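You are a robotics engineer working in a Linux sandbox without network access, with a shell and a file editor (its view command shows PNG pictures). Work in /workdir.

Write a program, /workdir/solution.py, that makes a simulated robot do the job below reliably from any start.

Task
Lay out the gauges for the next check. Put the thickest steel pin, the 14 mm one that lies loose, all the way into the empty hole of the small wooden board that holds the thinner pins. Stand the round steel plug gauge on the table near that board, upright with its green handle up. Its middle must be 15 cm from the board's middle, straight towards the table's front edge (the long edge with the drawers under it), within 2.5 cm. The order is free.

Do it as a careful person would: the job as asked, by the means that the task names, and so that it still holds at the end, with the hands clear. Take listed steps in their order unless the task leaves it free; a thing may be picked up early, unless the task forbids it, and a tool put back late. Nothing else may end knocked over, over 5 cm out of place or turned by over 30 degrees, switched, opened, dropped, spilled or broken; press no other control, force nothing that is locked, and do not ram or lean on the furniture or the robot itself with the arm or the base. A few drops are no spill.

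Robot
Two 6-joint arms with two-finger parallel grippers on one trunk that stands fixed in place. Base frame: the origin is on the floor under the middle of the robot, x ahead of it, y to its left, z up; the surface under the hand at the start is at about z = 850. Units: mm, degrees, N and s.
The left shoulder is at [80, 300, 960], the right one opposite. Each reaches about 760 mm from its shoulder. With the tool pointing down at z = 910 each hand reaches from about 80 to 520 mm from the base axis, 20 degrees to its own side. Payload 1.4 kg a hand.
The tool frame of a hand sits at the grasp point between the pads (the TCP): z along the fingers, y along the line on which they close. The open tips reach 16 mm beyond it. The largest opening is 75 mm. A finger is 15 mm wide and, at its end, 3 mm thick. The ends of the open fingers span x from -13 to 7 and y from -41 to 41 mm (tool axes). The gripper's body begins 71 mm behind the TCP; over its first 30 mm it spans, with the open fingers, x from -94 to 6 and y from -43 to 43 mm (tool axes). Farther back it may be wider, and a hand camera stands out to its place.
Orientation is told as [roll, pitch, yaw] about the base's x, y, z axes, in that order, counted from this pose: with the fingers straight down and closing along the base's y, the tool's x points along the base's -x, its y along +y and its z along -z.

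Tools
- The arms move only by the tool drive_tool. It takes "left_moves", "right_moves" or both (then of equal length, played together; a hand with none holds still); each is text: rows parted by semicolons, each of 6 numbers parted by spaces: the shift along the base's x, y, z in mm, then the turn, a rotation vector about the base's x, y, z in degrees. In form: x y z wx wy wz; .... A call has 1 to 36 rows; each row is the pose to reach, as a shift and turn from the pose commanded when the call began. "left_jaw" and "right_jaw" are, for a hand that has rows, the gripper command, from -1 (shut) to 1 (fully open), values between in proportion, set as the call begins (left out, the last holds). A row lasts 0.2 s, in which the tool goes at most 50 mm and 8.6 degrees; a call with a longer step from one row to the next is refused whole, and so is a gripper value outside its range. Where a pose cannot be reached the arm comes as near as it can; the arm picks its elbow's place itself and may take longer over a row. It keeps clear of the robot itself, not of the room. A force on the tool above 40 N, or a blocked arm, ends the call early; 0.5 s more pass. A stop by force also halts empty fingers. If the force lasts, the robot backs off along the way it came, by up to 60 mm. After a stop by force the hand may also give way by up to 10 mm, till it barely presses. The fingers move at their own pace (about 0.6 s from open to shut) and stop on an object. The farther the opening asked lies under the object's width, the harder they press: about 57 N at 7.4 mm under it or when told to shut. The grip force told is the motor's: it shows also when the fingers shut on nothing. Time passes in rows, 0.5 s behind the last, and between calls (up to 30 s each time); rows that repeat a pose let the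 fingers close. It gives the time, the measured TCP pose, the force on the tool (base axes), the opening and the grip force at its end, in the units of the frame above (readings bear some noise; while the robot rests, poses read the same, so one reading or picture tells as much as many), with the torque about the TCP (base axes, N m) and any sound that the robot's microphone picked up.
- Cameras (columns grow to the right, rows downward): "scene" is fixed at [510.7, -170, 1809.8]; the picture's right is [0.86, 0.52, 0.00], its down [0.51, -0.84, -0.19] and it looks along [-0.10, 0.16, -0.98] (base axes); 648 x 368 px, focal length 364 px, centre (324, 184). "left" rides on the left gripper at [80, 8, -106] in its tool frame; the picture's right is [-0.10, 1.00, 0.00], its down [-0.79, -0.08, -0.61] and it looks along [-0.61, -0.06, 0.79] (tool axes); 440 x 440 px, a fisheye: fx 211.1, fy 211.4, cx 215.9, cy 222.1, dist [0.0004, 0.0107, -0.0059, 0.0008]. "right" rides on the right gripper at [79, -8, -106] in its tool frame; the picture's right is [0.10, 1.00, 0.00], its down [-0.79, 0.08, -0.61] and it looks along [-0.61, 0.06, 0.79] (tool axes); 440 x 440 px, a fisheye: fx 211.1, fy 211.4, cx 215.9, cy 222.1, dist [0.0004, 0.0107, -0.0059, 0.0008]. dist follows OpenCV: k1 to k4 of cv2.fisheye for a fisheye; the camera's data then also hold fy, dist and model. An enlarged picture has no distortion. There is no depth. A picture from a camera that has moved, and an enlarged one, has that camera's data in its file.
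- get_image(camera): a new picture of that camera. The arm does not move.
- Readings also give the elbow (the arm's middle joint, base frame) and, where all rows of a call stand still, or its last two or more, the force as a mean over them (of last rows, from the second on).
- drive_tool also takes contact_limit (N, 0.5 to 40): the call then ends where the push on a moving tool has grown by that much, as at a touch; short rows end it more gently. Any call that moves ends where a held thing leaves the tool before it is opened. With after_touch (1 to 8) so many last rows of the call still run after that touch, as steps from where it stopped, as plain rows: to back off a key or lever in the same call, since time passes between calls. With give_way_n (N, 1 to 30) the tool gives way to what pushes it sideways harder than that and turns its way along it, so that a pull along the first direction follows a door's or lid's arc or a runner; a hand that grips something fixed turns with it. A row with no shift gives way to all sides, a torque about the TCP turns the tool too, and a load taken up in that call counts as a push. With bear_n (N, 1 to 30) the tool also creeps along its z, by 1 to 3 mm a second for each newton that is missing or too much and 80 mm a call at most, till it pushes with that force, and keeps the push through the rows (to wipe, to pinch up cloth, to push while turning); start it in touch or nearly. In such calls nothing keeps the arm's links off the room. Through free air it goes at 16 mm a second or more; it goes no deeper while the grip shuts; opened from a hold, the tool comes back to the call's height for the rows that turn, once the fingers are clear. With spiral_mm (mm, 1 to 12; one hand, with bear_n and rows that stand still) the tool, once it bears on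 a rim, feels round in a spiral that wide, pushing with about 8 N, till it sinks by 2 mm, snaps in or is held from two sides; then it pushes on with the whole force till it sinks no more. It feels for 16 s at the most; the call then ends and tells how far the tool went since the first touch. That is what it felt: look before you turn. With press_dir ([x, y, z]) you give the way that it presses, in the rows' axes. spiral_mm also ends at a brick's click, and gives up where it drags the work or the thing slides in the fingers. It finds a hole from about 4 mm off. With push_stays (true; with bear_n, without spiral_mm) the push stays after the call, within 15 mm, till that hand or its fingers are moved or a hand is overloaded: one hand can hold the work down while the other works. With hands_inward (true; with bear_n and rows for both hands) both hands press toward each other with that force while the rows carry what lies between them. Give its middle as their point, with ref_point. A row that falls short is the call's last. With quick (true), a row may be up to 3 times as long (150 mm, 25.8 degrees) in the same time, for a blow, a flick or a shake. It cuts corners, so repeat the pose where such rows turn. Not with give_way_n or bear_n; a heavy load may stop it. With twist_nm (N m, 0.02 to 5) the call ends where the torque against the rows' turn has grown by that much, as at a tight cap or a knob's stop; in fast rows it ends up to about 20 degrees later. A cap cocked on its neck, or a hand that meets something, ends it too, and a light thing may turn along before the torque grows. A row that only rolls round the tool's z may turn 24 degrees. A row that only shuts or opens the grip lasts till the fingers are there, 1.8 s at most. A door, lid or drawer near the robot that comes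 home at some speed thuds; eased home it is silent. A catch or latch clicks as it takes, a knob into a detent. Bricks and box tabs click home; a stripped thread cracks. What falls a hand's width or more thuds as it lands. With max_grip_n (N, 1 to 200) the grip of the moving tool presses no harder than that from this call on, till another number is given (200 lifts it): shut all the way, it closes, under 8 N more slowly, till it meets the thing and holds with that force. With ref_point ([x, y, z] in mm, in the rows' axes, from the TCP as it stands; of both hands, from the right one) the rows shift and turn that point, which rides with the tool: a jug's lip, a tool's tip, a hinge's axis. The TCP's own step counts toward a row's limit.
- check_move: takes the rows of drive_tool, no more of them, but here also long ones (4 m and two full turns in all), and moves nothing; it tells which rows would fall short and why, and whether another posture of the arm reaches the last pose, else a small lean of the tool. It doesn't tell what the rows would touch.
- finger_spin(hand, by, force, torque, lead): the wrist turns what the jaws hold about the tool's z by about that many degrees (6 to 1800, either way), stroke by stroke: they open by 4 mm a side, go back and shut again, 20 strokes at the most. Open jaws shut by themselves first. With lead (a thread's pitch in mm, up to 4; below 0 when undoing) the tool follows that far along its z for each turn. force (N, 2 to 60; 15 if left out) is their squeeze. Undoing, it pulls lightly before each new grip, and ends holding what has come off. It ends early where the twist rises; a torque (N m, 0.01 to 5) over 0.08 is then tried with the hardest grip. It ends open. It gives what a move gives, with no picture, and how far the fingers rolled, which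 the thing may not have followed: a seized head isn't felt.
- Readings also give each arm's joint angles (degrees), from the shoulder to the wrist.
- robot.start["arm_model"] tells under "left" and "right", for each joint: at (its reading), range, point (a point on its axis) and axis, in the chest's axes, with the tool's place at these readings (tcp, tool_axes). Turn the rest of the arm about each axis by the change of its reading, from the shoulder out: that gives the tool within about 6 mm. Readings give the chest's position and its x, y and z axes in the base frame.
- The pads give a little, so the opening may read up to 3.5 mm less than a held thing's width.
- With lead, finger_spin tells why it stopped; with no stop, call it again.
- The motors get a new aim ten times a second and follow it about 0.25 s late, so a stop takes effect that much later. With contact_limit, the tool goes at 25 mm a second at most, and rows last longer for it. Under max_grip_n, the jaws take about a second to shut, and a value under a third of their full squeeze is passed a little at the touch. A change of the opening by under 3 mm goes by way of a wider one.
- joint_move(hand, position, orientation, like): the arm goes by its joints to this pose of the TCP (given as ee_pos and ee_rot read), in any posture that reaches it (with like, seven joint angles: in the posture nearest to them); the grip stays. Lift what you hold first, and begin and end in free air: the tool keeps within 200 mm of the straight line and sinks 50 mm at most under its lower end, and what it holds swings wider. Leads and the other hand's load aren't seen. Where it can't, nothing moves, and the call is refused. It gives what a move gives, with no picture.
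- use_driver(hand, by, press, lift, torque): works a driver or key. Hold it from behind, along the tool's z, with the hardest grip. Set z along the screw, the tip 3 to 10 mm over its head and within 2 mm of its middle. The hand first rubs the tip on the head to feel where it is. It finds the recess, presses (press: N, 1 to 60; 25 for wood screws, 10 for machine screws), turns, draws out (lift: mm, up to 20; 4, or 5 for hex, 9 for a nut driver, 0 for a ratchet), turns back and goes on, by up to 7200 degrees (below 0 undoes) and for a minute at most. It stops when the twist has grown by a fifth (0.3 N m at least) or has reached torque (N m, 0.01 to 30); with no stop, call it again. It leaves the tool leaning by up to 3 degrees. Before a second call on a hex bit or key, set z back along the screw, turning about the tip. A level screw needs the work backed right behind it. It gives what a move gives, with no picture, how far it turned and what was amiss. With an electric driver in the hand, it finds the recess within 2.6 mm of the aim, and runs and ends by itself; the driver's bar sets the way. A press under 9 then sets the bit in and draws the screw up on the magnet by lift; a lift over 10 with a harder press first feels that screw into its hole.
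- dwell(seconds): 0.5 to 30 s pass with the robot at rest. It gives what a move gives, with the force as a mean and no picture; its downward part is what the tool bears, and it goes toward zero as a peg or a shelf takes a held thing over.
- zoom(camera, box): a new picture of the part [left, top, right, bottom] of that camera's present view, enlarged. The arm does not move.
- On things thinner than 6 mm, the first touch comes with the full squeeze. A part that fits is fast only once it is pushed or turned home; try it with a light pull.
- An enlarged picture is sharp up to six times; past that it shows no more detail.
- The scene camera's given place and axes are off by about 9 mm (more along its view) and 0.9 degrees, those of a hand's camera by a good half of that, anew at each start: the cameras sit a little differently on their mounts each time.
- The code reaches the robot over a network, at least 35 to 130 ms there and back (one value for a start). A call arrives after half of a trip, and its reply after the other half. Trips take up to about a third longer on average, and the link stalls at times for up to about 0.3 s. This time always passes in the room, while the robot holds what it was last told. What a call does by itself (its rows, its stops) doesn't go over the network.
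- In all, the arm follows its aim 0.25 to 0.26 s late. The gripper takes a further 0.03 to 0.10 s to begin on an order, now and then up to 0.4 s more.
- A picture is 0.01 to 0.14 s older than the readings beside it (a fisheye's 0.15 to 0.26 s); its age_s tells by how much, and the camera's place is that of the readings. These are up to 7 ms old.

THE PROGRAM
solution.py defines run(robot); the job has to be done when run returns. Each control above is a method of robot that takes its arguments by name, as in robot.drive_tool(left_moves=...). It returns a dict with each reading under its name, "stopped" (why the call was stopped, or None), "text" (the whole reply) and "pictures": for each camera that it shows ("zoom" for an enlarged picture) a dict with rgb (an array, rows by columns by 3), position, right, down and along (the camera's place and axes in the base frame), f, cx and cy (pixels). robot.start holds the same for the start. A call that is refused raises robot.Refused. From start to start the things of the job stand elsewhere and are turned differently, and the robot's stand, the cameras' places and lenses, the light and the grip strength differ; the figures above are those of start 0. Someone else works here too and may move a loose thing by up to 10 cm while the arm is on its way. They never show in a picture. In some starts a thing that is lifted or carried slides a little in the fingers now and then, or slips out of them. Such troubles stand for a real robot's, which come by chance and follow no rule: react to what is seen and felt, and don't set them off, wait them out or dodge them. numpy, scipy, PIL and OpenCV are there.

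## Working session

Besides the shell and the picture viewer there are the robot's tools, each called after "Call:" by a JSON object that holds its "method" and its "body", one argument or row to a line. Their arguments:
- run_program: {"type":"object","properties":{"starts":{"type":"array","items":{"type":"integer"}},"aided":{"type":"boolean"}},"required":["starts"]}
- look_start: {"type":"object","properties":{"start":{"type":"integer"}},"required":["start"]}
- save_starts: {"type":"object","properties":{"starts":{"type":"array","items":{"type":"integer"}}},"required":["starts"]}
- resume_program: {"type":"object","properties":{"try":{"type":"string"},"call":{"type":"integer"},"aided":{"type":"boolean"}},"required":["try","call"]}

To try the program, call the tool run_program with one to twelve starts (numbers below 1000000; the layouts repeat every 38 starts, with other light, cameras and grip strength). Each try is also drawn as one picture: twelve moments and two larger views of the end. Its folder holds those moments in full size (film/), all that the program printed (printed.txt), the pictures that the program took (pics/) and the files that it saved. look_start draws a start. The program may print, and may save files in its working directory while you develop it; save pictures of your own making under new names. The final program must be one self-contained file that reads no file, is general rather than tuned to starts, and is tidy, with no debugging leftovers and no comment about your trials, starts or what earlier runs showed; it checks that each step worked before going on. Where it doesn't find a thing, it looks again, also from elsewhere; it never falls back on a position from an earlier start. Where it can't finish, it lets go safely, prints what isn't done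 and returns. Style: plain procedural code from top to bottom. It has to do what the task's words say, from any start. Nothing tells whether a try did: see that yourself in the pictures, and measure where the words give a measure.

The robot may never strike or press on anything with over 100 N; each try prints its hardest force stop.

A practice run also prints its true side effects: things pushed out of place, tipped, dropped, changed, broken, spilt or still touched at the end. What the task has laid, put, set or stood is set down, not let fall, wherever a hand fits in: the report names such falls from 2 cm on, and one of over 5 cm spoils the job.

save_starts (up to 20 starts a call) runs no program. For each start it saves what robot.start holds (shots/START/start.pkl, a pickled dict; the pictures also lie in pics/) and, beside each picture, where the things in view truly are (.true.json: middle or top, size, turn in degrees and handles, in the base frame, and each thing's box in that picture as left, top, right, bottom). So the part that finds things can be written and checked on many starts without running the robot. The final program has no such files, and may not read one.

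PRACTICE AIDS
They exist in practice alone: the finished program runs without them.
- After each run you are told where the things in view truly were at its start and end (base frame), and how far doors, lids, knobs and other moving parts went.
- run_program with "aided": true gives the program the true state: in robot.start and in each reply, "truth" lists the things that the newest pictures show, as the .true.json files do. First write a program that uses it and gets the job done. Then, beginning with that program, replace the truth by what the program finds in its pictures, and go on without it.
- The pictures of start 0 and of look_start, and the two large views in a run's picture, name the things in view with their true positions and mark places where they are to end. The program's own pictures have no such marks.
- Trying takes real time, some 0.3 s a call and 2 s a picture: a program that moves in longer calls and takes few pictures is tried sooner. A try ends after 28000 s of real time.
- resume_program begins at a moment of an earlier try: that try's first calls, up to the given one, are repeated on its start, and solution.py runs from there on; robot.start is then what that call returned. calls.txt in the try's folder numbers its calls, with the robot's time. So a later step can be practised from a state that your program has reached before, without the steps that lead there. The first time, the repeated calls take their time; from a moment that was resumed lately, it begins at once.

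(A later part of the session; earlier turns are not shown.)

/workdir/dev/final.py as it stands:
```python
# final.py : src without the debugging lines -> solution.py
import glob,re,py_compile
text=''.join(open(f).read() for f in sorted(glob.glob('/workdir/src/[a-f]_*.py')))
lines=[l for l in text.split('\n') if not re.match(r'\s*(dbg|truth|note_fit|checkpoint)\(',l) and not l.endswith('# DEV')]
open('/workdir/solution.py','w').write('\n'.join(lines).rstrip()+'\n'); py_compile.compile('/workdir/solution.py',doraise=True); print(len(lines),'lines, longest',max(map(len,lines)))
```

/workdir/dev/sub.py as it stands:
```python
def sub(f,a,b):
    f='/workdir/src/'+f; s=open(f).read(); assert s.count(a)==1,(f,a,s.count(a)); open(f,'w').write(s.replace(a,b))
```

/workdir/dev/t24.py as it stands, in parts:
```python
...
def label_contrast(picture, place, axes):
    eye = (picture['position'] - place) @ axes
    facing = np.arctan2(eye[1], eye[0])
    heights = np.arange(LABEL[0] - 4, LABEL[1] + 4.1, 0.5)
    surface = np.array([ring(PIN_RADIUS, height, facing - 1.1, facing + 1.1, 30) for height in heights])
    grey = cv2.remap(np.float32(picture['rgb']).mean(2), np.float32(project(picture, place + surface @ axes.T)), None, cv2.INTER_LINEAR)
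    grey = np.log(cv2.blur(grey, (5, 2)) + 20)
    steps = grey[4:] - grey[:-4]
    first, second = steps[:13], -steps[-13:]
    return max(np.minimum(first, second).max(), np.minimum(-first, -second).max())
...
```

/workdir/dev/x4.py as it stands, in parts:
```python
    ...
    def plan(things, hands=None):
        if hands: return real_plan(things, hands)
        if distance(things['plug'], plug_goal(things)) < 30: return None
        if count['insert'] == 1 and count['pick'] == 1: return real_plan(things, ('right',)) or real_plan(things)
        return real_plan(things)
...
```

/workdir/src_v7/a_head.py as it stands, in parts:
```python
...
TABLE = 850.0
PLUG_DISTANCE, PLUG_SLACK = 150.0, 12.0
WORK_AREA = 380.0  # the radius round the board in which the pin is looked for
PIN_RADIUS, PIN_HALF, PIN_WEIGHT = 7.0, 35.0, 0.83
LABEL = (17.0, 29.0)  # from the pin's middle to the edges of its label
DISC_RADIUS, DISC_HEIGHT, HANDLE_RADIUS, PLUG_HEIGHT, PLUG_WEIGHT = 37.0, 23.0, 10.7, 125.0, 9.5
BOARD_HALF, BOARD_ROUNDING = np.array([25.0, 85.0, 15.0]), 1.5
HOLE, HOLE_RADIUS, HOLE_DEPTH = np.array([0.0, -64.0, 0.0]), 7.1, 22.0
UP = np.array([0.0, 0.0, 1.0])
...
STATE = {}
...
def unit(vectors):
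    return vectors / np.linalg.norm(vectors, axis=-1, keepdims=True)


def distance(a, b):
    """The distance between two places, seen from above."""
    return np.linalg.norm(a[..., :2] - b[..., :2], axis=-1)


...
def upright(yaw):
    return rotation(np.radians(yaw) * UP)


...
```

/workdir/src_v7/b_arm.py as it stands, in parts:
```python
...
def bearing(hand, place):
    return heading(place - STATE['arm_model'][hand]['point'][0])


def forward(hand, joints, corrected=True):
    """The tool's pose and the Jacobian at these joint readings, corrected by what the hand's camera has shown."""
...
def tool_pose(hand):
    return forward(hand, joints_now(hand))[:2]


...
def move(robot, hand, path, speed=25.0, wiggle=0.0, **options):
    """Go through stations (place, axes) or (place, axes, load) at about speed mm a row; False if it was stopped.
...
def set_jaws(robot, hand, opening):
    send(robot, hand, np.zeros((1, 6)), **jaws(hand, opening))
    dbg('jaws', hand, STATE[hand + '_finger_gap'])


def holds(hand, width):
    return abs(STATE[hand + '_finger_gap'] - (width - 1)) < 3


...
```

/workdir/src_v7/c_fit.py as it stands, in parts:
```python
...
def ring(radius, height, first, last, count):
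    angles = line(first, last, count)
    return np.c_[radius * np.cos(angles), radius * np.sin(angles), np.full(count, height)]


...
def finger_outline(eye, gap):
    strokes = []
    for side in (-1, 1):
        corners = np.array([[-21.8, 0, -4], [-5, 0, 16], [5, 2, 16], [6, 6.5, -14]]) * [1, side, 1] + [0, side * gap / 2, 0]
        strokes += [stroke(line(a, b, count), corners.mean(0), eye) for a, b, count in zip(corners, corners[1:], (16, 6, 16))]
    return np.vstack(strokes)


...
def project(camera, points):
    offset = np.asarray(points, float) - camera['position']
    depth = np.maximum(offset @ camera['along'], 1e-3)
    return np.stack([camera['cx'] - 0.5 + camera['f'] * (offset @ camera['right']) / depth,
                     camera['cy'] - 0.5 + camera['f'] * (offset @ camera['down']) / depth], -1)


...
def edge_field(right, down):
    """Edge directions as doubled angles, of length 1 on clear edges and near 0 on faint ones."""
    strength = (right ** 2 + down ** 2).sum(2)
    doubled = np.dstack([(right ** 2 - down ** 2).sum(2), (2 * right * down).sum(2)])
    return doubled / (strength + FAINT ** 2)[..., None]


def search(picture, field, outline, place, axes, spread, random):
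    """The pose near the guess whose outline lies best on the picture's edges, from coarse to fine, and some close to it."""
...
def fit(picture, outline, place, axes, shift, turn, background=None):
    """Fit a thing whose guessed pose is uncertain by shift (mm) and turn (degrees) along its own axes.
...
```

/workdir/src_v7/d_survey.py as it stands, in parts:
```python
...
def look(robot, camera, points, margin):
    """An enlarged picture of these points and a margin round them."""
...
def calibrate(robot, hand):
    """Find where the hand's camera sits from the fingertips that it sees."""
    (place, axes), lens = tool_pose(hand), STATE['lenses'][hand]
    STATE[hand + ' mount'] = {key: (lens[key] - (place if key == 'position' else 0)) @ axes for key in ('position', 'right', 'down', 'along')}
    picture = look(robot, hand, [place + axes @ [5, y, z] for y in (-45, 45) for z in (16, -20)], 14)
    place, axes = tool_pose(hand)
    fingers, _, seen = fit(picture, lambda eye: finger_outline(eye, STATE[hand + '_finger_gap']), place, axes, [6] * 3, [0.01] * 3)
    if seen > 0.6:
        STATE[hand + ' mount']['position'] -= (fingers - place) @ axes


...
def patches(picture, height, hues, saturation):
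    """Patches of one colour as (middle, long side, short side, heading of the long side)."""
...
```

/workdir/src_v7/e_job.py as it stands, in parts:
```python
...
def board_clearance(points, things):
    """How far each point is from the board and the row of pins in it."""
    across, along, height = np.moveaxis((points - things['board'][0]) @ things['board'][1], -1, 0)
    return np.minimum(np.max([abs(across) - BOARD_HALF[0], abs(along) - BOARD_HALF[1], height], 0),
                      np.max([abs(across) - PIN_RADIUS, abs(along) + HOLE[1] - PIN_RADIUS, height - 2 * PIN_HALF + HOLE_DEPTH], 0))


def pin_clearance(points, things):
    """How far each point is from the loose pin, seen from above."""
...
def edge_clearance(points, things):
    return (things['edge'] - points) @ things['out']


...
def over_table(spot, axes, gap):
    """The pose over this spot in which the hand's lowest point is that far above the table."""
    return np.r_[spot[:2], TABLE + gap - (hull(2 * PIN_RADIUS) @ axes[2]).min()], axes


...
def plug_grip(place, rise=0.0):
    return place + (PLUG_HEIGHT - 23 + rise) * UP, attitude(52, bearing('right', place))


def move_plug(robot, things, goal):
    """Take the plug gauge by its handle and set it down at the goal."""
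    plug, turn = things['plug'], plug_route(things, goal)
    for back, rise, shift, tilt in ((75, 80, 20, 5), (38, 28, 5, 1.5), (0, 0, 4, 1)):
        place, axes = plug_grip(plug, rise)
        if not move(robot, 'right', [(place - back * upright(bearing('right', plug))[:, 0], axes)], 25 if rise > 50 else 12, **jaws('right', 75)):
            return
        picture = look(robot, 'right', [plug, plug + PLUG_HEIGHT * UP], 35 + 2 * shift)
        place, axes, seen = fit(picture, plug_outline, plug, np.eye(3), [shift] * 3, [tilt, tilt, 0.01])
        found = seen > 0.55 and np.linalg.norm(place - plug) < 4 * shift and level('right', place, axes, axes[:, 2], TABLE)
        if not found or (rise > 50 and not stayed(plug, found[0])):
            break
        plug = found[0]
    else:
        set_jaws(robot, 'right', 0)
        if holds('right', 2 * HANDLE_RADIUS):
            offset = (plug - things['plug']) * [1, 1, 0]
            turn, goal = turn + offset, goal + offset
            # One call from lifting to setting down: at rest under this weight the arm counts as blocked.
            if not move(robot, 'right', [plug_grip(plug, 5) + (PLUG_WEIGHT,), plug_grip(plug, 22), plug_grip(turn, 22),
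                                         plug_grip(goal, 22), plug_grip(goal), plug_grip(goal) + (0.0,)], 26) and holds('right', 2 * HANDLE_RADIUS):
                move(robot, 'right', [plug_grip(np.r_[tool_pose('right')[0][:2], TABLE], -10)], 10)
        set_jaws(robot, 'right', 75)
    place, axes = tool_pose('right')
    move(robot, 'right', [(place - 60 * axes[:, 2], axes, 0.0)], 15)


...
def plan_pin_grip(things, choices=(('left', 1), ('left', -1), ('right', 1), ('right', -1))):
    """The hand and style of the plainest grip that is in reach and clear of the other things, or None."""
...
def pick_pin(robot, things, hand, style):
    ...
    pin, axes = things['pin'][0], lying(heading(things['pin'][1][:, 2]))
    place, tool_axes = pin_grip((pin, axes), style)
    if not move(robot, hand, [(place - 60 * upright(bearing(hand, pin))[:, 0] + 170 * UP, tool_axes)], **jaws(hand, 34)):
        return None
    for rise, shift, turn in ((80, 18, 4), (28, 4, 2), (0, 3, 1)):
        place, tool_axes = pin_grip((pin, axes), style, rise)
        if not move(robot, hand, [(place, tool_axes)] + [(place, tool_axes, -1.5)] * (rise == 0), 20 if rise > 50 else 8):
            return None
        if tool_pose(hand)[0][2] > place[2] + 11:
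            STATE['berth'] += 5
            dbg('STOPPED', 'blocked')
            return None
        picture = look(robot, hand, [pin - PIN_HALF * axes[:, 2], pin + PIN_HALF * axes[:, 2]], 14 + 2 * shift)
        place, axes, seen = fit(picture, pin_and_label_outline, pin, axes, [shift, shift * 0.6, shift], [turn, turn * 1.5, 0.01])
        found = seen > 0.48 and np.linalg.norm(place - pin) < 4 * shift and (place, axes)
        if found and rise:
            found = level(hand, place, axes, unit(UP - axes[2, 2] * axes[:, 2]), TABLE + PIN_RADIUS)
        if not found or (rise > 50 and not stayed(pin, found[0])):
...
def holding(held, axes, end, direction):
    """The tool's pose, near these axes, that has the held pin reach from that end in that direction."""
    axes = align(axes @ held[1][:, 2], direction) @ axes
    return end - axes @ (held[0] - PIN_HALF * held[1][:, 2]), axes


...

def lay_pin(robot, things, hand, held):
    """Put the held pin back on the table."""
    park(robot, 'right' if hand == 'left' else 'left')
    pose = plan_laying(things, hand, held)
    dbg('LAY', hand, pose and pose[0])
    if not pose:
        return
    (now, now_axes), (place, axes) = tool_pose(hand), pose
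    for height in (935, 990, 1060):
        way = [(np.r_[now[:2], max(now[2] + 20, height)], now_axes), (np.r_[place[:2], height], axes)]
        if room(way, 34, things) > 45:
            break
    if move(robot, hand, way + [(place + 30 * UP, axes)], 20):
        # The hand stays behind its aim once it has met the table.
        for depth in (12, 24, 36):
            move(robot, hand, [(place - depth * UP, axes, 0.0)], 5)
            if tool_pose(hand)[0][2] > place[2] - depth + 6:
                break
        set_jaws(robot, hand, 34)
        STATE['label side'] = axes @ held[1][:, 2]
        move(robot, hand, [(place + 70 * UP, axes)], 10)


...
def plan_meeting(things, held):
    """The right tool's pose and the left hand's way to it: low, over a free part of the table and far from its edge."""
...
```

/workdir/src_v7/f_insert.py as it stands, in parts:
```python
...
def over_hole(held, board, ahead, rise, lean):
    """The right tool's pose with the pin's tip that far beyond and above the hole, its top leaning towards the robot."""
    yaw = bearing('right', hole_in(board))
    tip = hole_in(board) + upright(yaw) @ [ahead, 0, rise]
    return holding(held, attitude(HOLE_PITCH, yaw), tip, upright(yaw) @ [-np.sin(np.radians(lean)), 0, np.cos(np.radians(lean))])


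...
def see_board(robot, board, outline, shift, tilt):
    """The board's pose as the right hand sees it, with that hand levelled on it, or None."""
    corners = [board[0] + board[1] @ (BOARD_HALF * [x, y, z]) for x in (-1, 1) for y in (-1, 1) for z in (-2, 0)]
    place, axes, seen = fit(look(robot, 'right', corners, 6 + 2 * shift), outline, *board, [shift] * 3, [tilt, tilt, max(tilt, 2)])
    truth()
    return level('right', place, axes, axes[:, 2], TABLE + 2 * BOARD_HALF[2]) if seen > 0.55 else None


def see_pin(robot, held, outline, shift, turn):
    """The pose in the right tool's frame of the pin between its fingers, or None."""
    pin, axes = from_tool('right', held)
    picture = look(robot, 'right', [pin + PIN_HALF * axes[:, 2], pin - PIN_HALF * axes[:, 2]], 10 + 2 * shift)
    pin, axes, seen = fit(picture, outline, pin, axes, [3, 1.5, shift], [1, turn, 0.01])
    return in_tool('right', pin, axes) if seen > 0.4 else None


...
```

```bash
cd /workdir; awk 'length>130 {print FILENAME":"FNR": "$0}' src/*.py | grep -v "dbg("
```

```text
src/b_arm.py:107:             stations += [(start + part * (place - start), forward(hand, first + part * (last - first))[1], start_load) for part in (1 / 3, 2 / 3)]
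src/c_fit.py:124:         sharp = np.pad(cv2.GaussianBlur(field, (0, 0), blur) - cv2.GaussianBlur(field, (0, 0), 3 * blur), ((1, 1), (1, 1), (0, 0)))
src/c_fit.py:163:             change = np.linalg.solve(lever.T @ (lever * agree[:, None]) / 4 + np.diag(spread ** -2), lever.T @ (agree * offset) / 4 - pose / spread ** 2)
src/c_fit.py:176:     poses = np.vstack([np.zeros(6)] + [search(picture, edge_field(right, down), outline, place, axes, spread, random) for _ in range(3)])
src/d_survey.py:25:     STATE[hand + ' mount'] = {key: (lens[key] - (place if key == 'position' else 0)) @ axes for key in ('position', 'right', 'down', 'along')}
src/d_survey.py:28:     fingers, _, seen = fit(picture, lambda eye: finger_outline(eye, STATE[hand + '_finger_gap']), place, axes, [6] * 3, [0.01] * 3)
src/d_survey.py:59:     green = sorted(patches(picture, PLUG_HEIGHT, (90, 175), 0.2), key=lambda patch: abs(patch[2] - 22) + distance(patch[0], board) / 30)
src/d_survey.py:60:     return [(np.r_[middle + unit(middle - picture['position'][:2]) * (length - width) / 2, TABLE], np.eye(3)) for middle, length, width, _ in green[:4]]
src/d_survey.py:70:         bar, ends, beside = (along < 33) & (across < 9), (abs(along - 52) < 10) & (across < 9), (along < 33) & (abs(across - 19) < 5)
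src/d_survey.py:74:     free = (clearance(spots, things) > 3) & (edge_clearance(spots, things) > 5) & (distance(spots, things['board'][0]) < WORK_AREA)
src/d_survey.py:87:     surface = np.array([ring(PIN_RADIUS, height, facing - 1.1, facing + 1.1, 30) for height in np.arange(LABEL[0] - 4, LABEL[1] + 4.1, 0.5)])
src/d_survey.py:88:     grey = cv2.remap(np.float32(picture['rgb']).mean(2), np.float32(project(picture, place + surface @ axes.T)), None, cv2.INTER_LINEAR)
src/d_survey.py:139:     board = confirm(robot, camera, board_guesses(picture), board_and_hole_outline, 120, [shift, shift, height], [tilt, tilt, 3], 0.42)
src/d_survey.py:144:         plug = confirm(robot, camera, plug_guesses(picture, board[0]), plug_outline, 100, [2 * shift, 2 * shift, height], [tilt, tilt, 0.01], 0.45)
src/d_survey.py:149:         pin = confirm(robot, camera, pin_guesses(picture, things), pin_outline, 60, [shift, height, shift + 2], [tilt, 6, 0.01], 0.6)
src/e_job.py:6:     return np.minimum(np.maximum(radial - DISC_RADIUS, height - DISC_HEIGHT), np.maximum(radial - HANDLE_RADIUS, height - PLUG_HEIGHT))
src/e_job.py:13:                       np.max([abs(across) - PIN_RADIUS, abs(along) + HOLE[1] - PIN_RADIUS, height - 2 * PIN_HALF + HOLE_DEPTH], 0))
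src/e_job.py:85:         if not move(robot, 'right', [(place - back * upright(bearing('right', plug))[:, 0], axes)], 25 if rise > 50 else 12, **jaws('right', 75)):
src/e_job.py:100:                                          plug_grip(goal, 22), plug_grip(goal), plug_grip(goal) + (0.0,)], 26) and holds('right', 2 * HANDLE_RADIUS):
src/e_job.py:164:     if holds(hand, 2 * PIN_RADIUS) and move(robot, hand, [(place + 35 * UP, axes, PIN_WEIGHT)], 10) and holds(hand, 2 * PIN_RADIUS):
src/e_job.py:180:     options = sorted(product(zip(merits, spots), (0, 40, -40, 80, -80, 120, -120)), key=lambda option: 0.1 * abs(option[1]) - option[0][0])
src/e_job.py:263:         move(robot, 'left', [holding(held, plan[1][-1][1], middle - (PIN_HALF + below) * direction, direction)], 12 if below > 50 else 8)
src/f_insert.py:25:     place, axes, seen = fit(look(robot, 'right', corners, 6 + 2 * shift), outline, *board, [shift] * 3, [tilt, tilt, max(tilt, 2)])
src/f_insert.py:48:     if move(robot, 'right', [over_hole(held, board, ahead, rise, 8) + (PIN_WEIGHT,)], 20 if rise > 50 else 10) and holds('right', 2 * PIN_RADIUS):
src/f_insert.py:49:         board, held = see_board(robot, board, board_and_hole_outline, shift, turn), see_pin(robot, held, pin_and_label_outline, 4, 4)
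src/f_insert.py:87:         move(robot, 'right', [over_hole(held, board, 4, 8, 13), over_hole(held, board, 4, 0, 12), over_hole(held, board, 4, 0, 12) + (-0.7,)], 5)
src/f_insert.py:135:         if distance(plug, spot) > PLUG_SLACK and pin_clearance(spot, things) > DISC_RADIUS + 10 and plan_pin_grip({**things, 'plug': spot}):
```

```bash
cd /workdir/dev; cat > /tmp/e.py <<'E'
from sub import sub
sub('b_arm.py',"""            stations += [(start + part * (place - start), forward(hand, first + part * (last - first))[1], start_load) for part in (1 / 3, 2 / 3)]
""","""            for part in (1 / 3, 2 / 3):
                stations.append((start + part * (place - start), forward(hand, first + part * (last - first))[1], start_load))
""")
sub('c_fit.py',"""        sharp = np.pad(cv2.GaussianBlur(field, (0, 0), blur) - cv2.GaussianBlur(field, (0, 0), 3 * blur), ((1, 1), (1, 1), (0, 0)))
""","""        sharp = cv2.GaussianBlur(field, (0, 0), blur) - cv2.GaussianBlur(field, (0, 0), 3 * blur)
        sharp = np.pad(sharp, ((1, 1), (1, 1), (0, 0)))
""")
sub('c_fit.py',"""np.diag(spread ** -2), lever.T @""","""np.diag(spread ** -2),
                                     lever.T @""")
sub('c_fit.py',"""    poses = np.vstack([np.zeros(6)] + [search(picture, edge_field(right, down), outline,""","""    field = edge_field(right, down)
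    poses = np.vstack([np.zeros(6)] + [search(picture, field, outline,""")
sub('d_survey.py',"""    STATE[hand + ' mount'] = {key: (lens[key] - (place if key == 'position' else 0)) @ axes for key in ('position', 'right', 'down', 'along')}
""","""    STATE[hand + ' mount'] = {key: lens[key] @ axes for key in ('right', 'down', 'along')}
    STATE[hand + ' mount']['position'] = (lens['position'] - place) @ axes
""")
sub('d_survey.py',"""    place, axes = tool_pose(hand)
    fingers, _, seen = fit(picture, lambda eye: finger_outline(eye, STATE[hand + '_finger_gap']),""","""    (place, axes), gap = tool_pose(hand), STATE[hand + '_finger_gap']
    fingers, _, seen = fit(picture, lambda eye: finger_outline(eye, gap),""")
sub('d_survey.py',"""    green = sorted(patches(picture, PLUG_HEIGHT, (90, 175), 0.2), key=lambda patch: abs(patch[2] - 22) + distance(patch[0], board) / 30)
    return [(np.r_[middle + unit(middle - picture['position'][:2]) * (length - width) / 2, TABLE], np.eye(3)) for middle, length, width, _ in green[:4]]
""","""    green = patches(picture, PLUG_HEIGHT, (90, 175), 0.2)
    green.sort(key=lambda patch: abs(patch[2] - 22) + distance(patch[0], board) / 30)
    return [(np.r_[middle + unit(middle - picture['position'][:2]) * (length - width) / 2, TABLE], np.eye(3))
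            for middle, length, width, _ in green[:4]]
""")
sub('d_survey.py',"""        bar, ends, beside = (along < 33) & (across < 9), (abs(along - 52) < 10) & (across < 9), (along < 33) & (abs(across - 19) < 5)
""","""        bar = (along < 33) & (across < 9)
        ends = (abs(along - 52) < 10) & (across < 9)
        beside = (along < 33) & (abs(across - 19) < 5)
""")
sub('d_survey.py',"""(edge_clearance(spots, things) > 5) & (distance(""","""(edge_clearance(spots, things) > 5)
    free &= (distance(""")
sub('d_survey.py',"""free &= (distance(spots, things['board'][0]) < WORK_AREA)""","""free &= distance(spots, things['board'][0]) < WORK_AREA""")
sub('d_survey.py',"""    surface = np.array([ring(PIN_RADIUS, height, facing - 1.1, facing + 1.1, 30) for height in np.arange(LABEL[0] - 4, LABEL[1] + 4.1, 0.5)])
    grey = cv2.remap(np.float32(picture['rgb']).mean(2), np.float32(project(picture, place + surface @ axes.T)), None, cv2.INTER_LINEAR)
""","""    heights = np.arange(LABEL[0] - 4, LABEL[1] + 4.1, 0.5)
    surface = place + np.array([ring(PIN_RADIUS, height, facing - 1.1, facing + 1.1, 30) for height in heights]) @ axes.T
    grey = cv2.remap(np.float32(picture['rgb']).mean(2), np.float32(project(picture, surface)), None, cv2.INTER_LINEAR)
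""")
sub('d_survey.py',"""board_and_hole_outline, 120, [shift""","""board_and_hole_outline, 120,
                    [shift""")
sub('d_survey.py',"""plug_outline, 100, [2""","""plug_outline, 100,
                       [2""")
sub('d_survey.py',"""pin_outline, 60, [shift""","""pin_outline, 60,
                      [shift""")
sub('e_job.py',"""height - DISC_HEIGHT), np.maximum(""","""height - DISC_HEIGHT),
                      np.maximum(""")
sub('e_job.py',"""    return np.minimum(np.max([abs(across) - BOARD_HALF[0], abs(along) - BOARD_HALF[1], height], 0),
                      np.max([abs(across) - PIN_RADIUS, abs(along) + HOLE[1] - PIN_RADIUS, height - 2 * PIN_HALF + HOLE_DEPTH], 0))
""","""    wood = np.max([abs(across) - BOARD_HALF[0], abs(along) - BOARD_HALF[1], height], 0)
    pins = np.max([abs(across) - PIN_RADIUS, abs(along) + HOLE[1] - PIN_RADIUS, height - 2 * PIN_HALF + HOLE_DEPTH], 0)
    return np.minimum(wood, pins)
""")
sub('e_job.py',"""        if not move(robot, 'right', [(place - back * upright(bearing('right', plug))[:, 0], axes)], 25""","""        place = place - back * upright(bearing('right', plug))[:, 0]
        if not move(robot, 'right', [(place, axes)], 25""")
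sub('e_job.py',"""            if not move(robot, 'right', [plug_grip(plug, 5) + (PLUG_WEIGHT,), plug_grip(plug, 22), plug_grip(turn, 22),
                                         plug_grip(goal, 22), plug_grip(goal), plug_grip(goal) + (0.0,)], 26) and holds('right', 2 * HANDLE_RADIUS):
""","""            way = [plug_grip(plug, 5) + (PLUG_WEIGHT,), plug_grip(plug, 22), plug_grip(turn, 22),
                   plug_grip(goal, 22), plug_grip(goal), plug_grip(goal) + (0.0,)]
            if not move(robot, 'right', way, 26) and holds('right', 2 * HANDLE_RADIUS):
""")
sub('e_job.py',"""    if holds(hand, 2 * PIN_RADIUS) and move(robot, hand, [(place + 35 * UP, axes, PIN_WEIGHT)], 10) and holds(hand, 2 * PIN_RADIUS):
""","""    lifted = holds(hand, 2 * PIN_RADIUS) and move(robot, hand, [(place + 35 * UP, axes, PIN_WEIGHT)], 10)
    if lifted and holds(hand, 2 * PIN_RADIUS):
""")
sub('e_job.py',"""120, -120)), key=lambda option""","""120, -120)),
                     key=lambda option""")
sub('e_job.py',"""        move(robot, 'left', [holding(held, plan[1][-1][1], middle - (PIN_HALF + below) * direction, direction)], 12""","""        pose = holding(held, plan[1][-1][1], middle - (PIN_HALF + below) * direction, direction)
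        move(robot, 'left', [pose], 12""")
sub('f_insert.py',"""    place, axes, seen = fit(look(robot, 'right', corners, 6 + 2 * shift), outline,""","""    picture = look(robot, 'right', corners, 6 + 2 * shift)
    place, axes, seen = fit(picture, outline,""")
sub('f_insert.py',"""    if move(robot, 'right', [over_hole(held, board, ahead, rise, 8) + (PIN_WEIGHT,)], 20 if rise > 50 else 10) and holds('right', 2 * PIN_RADIUS):
        board, held = see_board(robot, board, board_and_hole_outline, shift, turn), see_pin(robot, held, pin_and_label_outline, 4, 4)
""","""    arrived = move(robot, 'right', [over_hole(held, board, ahead, rise, 8) + (PIN_WEIGHT,)], 20 if rise > 50 else 10)
    if arrived and holds('right', 2 * PIN_RADIUS):
        board = see_board(robot, board, board_and_hole_outline, shift, turn)
        held = see_pin(robot, held, pin_and_label_outline, 4, 4)
""")
sub('f_insert.py',"""        move(robot, 'right', [over_hole(held, board, 4, 8, 13), over_hole(held, board, 4, 0, 12), over_hole(held, board, 4, 0, 12) + (-0.7,)], 5)
""","""        touch = over_hole(held, board, 4, 0, 12)
        move(robot, 'right', [over_hole(held, board, 4, 8, 13), touch, touch + (-0.7,)], 5)
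""")
sub('f_insert.py',"""        if distance(plug, spot) > PLUG_SLACK and pin_clearance(spot, things) > DISC_RADIUS + 10 and plan_pin_grip(""","""        free = pin_clearance(spot, things) > DISC_RADIUS + 10
        if free and distance(plug, spot) > PLUG_SLACK and plan_pin_grip(""")
sub('f_insert.py',"""            lay_pin(robot, things, hand, held)
    return None
""","""            lay_pin(robot, things, hand, held)
    if holds(hand, 2 * PIN_RADIUS):
        move(robot, hand, [over_table(*tool_pose(hand), 0)], 5, contact_limit=10)
        set_jaws(robot, hand, 34)
    return None
""")
sub('e_job.py',"""        if tool_pose(hand)[0][2] > place[2] + 11:
""","""        # A hand that stays above its aim has come down on something, and keeps farther from things next time.
        if tool_pose(hand)[0][2] > place[2] + 11:
""")
E
PYTHONPATH=. python3 /tmp/e.py; cd ..; awk 'length>130 {print FILENAME":"FNR": "$0}' src/*.py | grep -v "dbg("
cat > dev/x9.py <<'E'

def experiment(robot):
    # hand-over refused once and no laying pose: the last-resort release
    g = globals(); real_h, real_l = hand_over, plan_laying; done = []
    def ho(robot, things, held):
        if not done:
            done.append(1); move(robot, 'left', plan_meeting(things, held)[1][:2], 15); return False
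        return real_h(robot, things, held)
    def pl(*a):
        done.append(1)
        return None if len(done) <= 4 else real_l(*a)
    g.update(hand_over=ho, plan_laying=pl)
    _main(robot)
_main = run
E
dev/build.sh dev/x9.py
```

```text
1174 solution.py
```

Call:
{"method": "run_program", "body": {
  "starts": [4010,3026],
  "aided": true
}}

```text
start 4010: the program ran to its end; ended at 196 s after 120 calls; force stops 0; side effects: none; picture: runs/037_start4010/film.png
truly, at the start (base frame, mm): pin gauge middle [385.0, 100.0, 857.0], turned -90.0 degrees; 14 mm hole top [580.0, -84.0, 858.0], turned -90.0 degrees; plug gauge middle [404.0, -199.0, 912.0], turned 47.0 degrees; loading table top [640.0, 221.0, 850.0], turned -90.0 degrees; right table drawer middle [432.0, -110.0, 726.0], slid to 0.0 (shut 0.0, open 320.0); tool holder rack middle [435.0, -555.0, 881.0], turned 0.0 degrees; tool holder middle [470.0, -555.0, 945.0], turned -90.0 degrees; left table drawer middle [432.0, 540.0, 726.0], slid to 0.0 (shut 0.0, open 320.0); tool holder middle [540.0, -555.0, 949.0], turned -90.0 degrees; pin gauge middle [580.0, -52.0, 893.0], turned -90.0 degrees; pin gauge middle [580.0, 44.0, 893.0], turned -90.0 degrees; pin gauge middle [580.0, -20.0, 893.0], turned -90.0 degrees; pin gauge block middle [580.0, -20.0, 865.0], turned -90.0 degrees; pin gauge middle [580.0, 12.0, 893.0], turned -90.0 degrees; bronze sleeve middle [780.0, -310.0, 877.0], turned -90.0 degrees; bronze sleeve middle [775.0, -400.0, 877.0], turned -70.0 degrees
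truly, at the end (base frame, mm): pin gauge middle [575.0, -85.0, 893.0], turned -45.0 degrees; 14 mm hole top [575.0, -85.0, 858.0], turned -92.0 degrees; plug gauge middle [426.0, -15.0, 912.0], turned 65.0 degrees; loading table top [640.0, 221.0, 850.0], turned -90.0 degrees; tool holder middle [330.0, -555.0, 937.0], turned -90.0 degrees; tool holder middle [470.0, -555.0, 945.0], turned -90.0 degrees; tool holder rack middle [435.0, -555.0, 881.0], turned 0.0 degrees; tool holder middle [540.0, -555.0, 949.0], turned -90.0 degrees; left table drawer middle [432.0, 540.0, 726.0], slid to 0.0 (shut 0.0, open 320.0)
truly, parts that move: right table drawer slides from 0 (shut) to 320 (open) mm: 0 at the start, 0 to 0 on the way, 0 at the end; left table drawer slides from 0 (shut) to 320 (open) mm: 0 at the start, 0 to 0 on the way, 0 at the end

start 3026: the program ran to its end; ended at 229 s after 143 calls; force stops 0; side effects: none; picture: runs/037_start3026/film.png
truly, at the start (base frame, mm): pin gauge middle [385.0, 150.0, 857.0], turned -90.0 degrees; 14 mm hole top [580.0, -34.0, 858.0], turned -90.0 degrees; plug gauge middle [426.0, -99.0, 912.0], turned 110.0 degrees; loading table top [640.0, 271.0, 850.0], turned -90.0 degrees; tool holder rack middle [435.0, -505.0, 881.0], turned 0.0 degrees; tool holder middle [470.0, -505.0, 945.0], turned -90.0 degrees; tool holder middle [540.0, -505.0, 949.0], turned -90.0 degrees; pin gauge middle [580.0, 94.0, 893.0], turned -90.0 degrees; right table drawer middle [432.0, -60.0, 726.0], slid to 0.0 (shut 0.0, open 320.0); pin gauge middle [580.0, 62.0, 893.0], turned -90.0 degrees; pin gauge middle [580.0, 30.0, 893.0], turned -90.0 degrees; pin gauge block middle [580.0, 30.0, 865.0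], turned -90.0 degrees; left table drawer middle [432.0, 590.0, 726.0], slid to 0.0 (shut 0.0, open 320.0); pin gauge middle [580.0, -2.0, 893.0], turned -90.0 degrees; bronze sleeve middle [775.0, -350.0, 877.0], turned -70.0 degrees; bronze sleeve middle [780.0, -260.0, 877.0], turned -90.0 degrees
truly, at the end (base frame, mm): pin gauge middle [573.0, -35.0, 893.0], turned -54.0 degrees; 14 mm hole top [573.0, -35.0, 858.0], turned -92.0 degrees; plug gauge middle [429.0, 29.0, 912.0], turned 119.0 degrees; loading table top [640.0, 271.0, 850.0], turned -90.0 degrees; tool holder middle [330.0, -505.0, 937.0], turned -90.0 degrees; tool holder middle [470.0, -505.0, 945.0], turned -90.0 degrees; tool holder rack middle [435.0, -505.0, 881.0], turned 0.0 degrees; tool holder middle [540.0, -505.0, 949.0], turned -90.0 degrees; pin gauge middle [579.0, 93.0, 893.0], turned -92.0 degrees; left table drawer middle [432.0, 590.0, 726.0], slid to 0.0 (shut 0.0, open 320.0)
truly, parts that move: right table drawer slides from 0 (shut) to 320 (open) mm: 0 at the start, 0 to 0 on the way, 0 at the end; left table drawer slides from 0 (shut) to 320 (open) mm: 0 at the start, 0 to 0 on the way, 0 at the end; cycle start button slides from 0 (shut) to 4 (open) mm: -0 at the start, -0 to -0 on the way, -0 at the end
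```

```bash
cd /workdir; python3 dev/digest.py "037*" | grep -v "^==" | cut -c1-420; rm -rf src_v8; cp -r src src_v8; python3 dev/final.py; cp solution.py dev/solution_038.py
```

```text
    L0.0 R11[ -4 -128  -0] SF[15 -5  0 ] L0.02 R21[ -4 -128  -0] ST[15 -5 0 ] !!32 STOPPED stopped in row 15 (right hand): the held thing left the tool; the commanded pose is L-0.01 R40[  0 -112  -0] ST[14 -4 0 ] L-0.0 R59[-0 -0 -0] grip('left',(1,-1,8,0)) ST[14 -4 0 ] !!73 LAY left None !!73 LAY left None !!73 LAY left None L0.04 R81[-0 -0 -0] grip('left',(1,-1,8,0)) ST[17 -7  0 ] o52 o27 o2 Ldown 0.02 t-44,-2,80 t3
    L-0.0 R11[ -28 -180  3] ST[10 7  0 ] L0.01 R30[-5 4 2] grip('left',(1,-1,8,0)) ST[11 2 0 ] !!44 LAY left None !!44 LAY left None !!44 LAY left None L-0.46 R52[-5 5 2] grip('left',(1,-1,8,0)) ST[10 1 0 ] o49 o26 o3 o3 o2 Ldown 0.02 t-46,-0,88 t8,2,16 t4,-0,-1 t-4,0,-3 t-8,0,-14 t-6,1,-23 t-3,-0,-22 END 22.05 [-2.6  7.1  2.3] held [16.5 -0.5 11.6] TILT 0
1083 lines, longest 130
```

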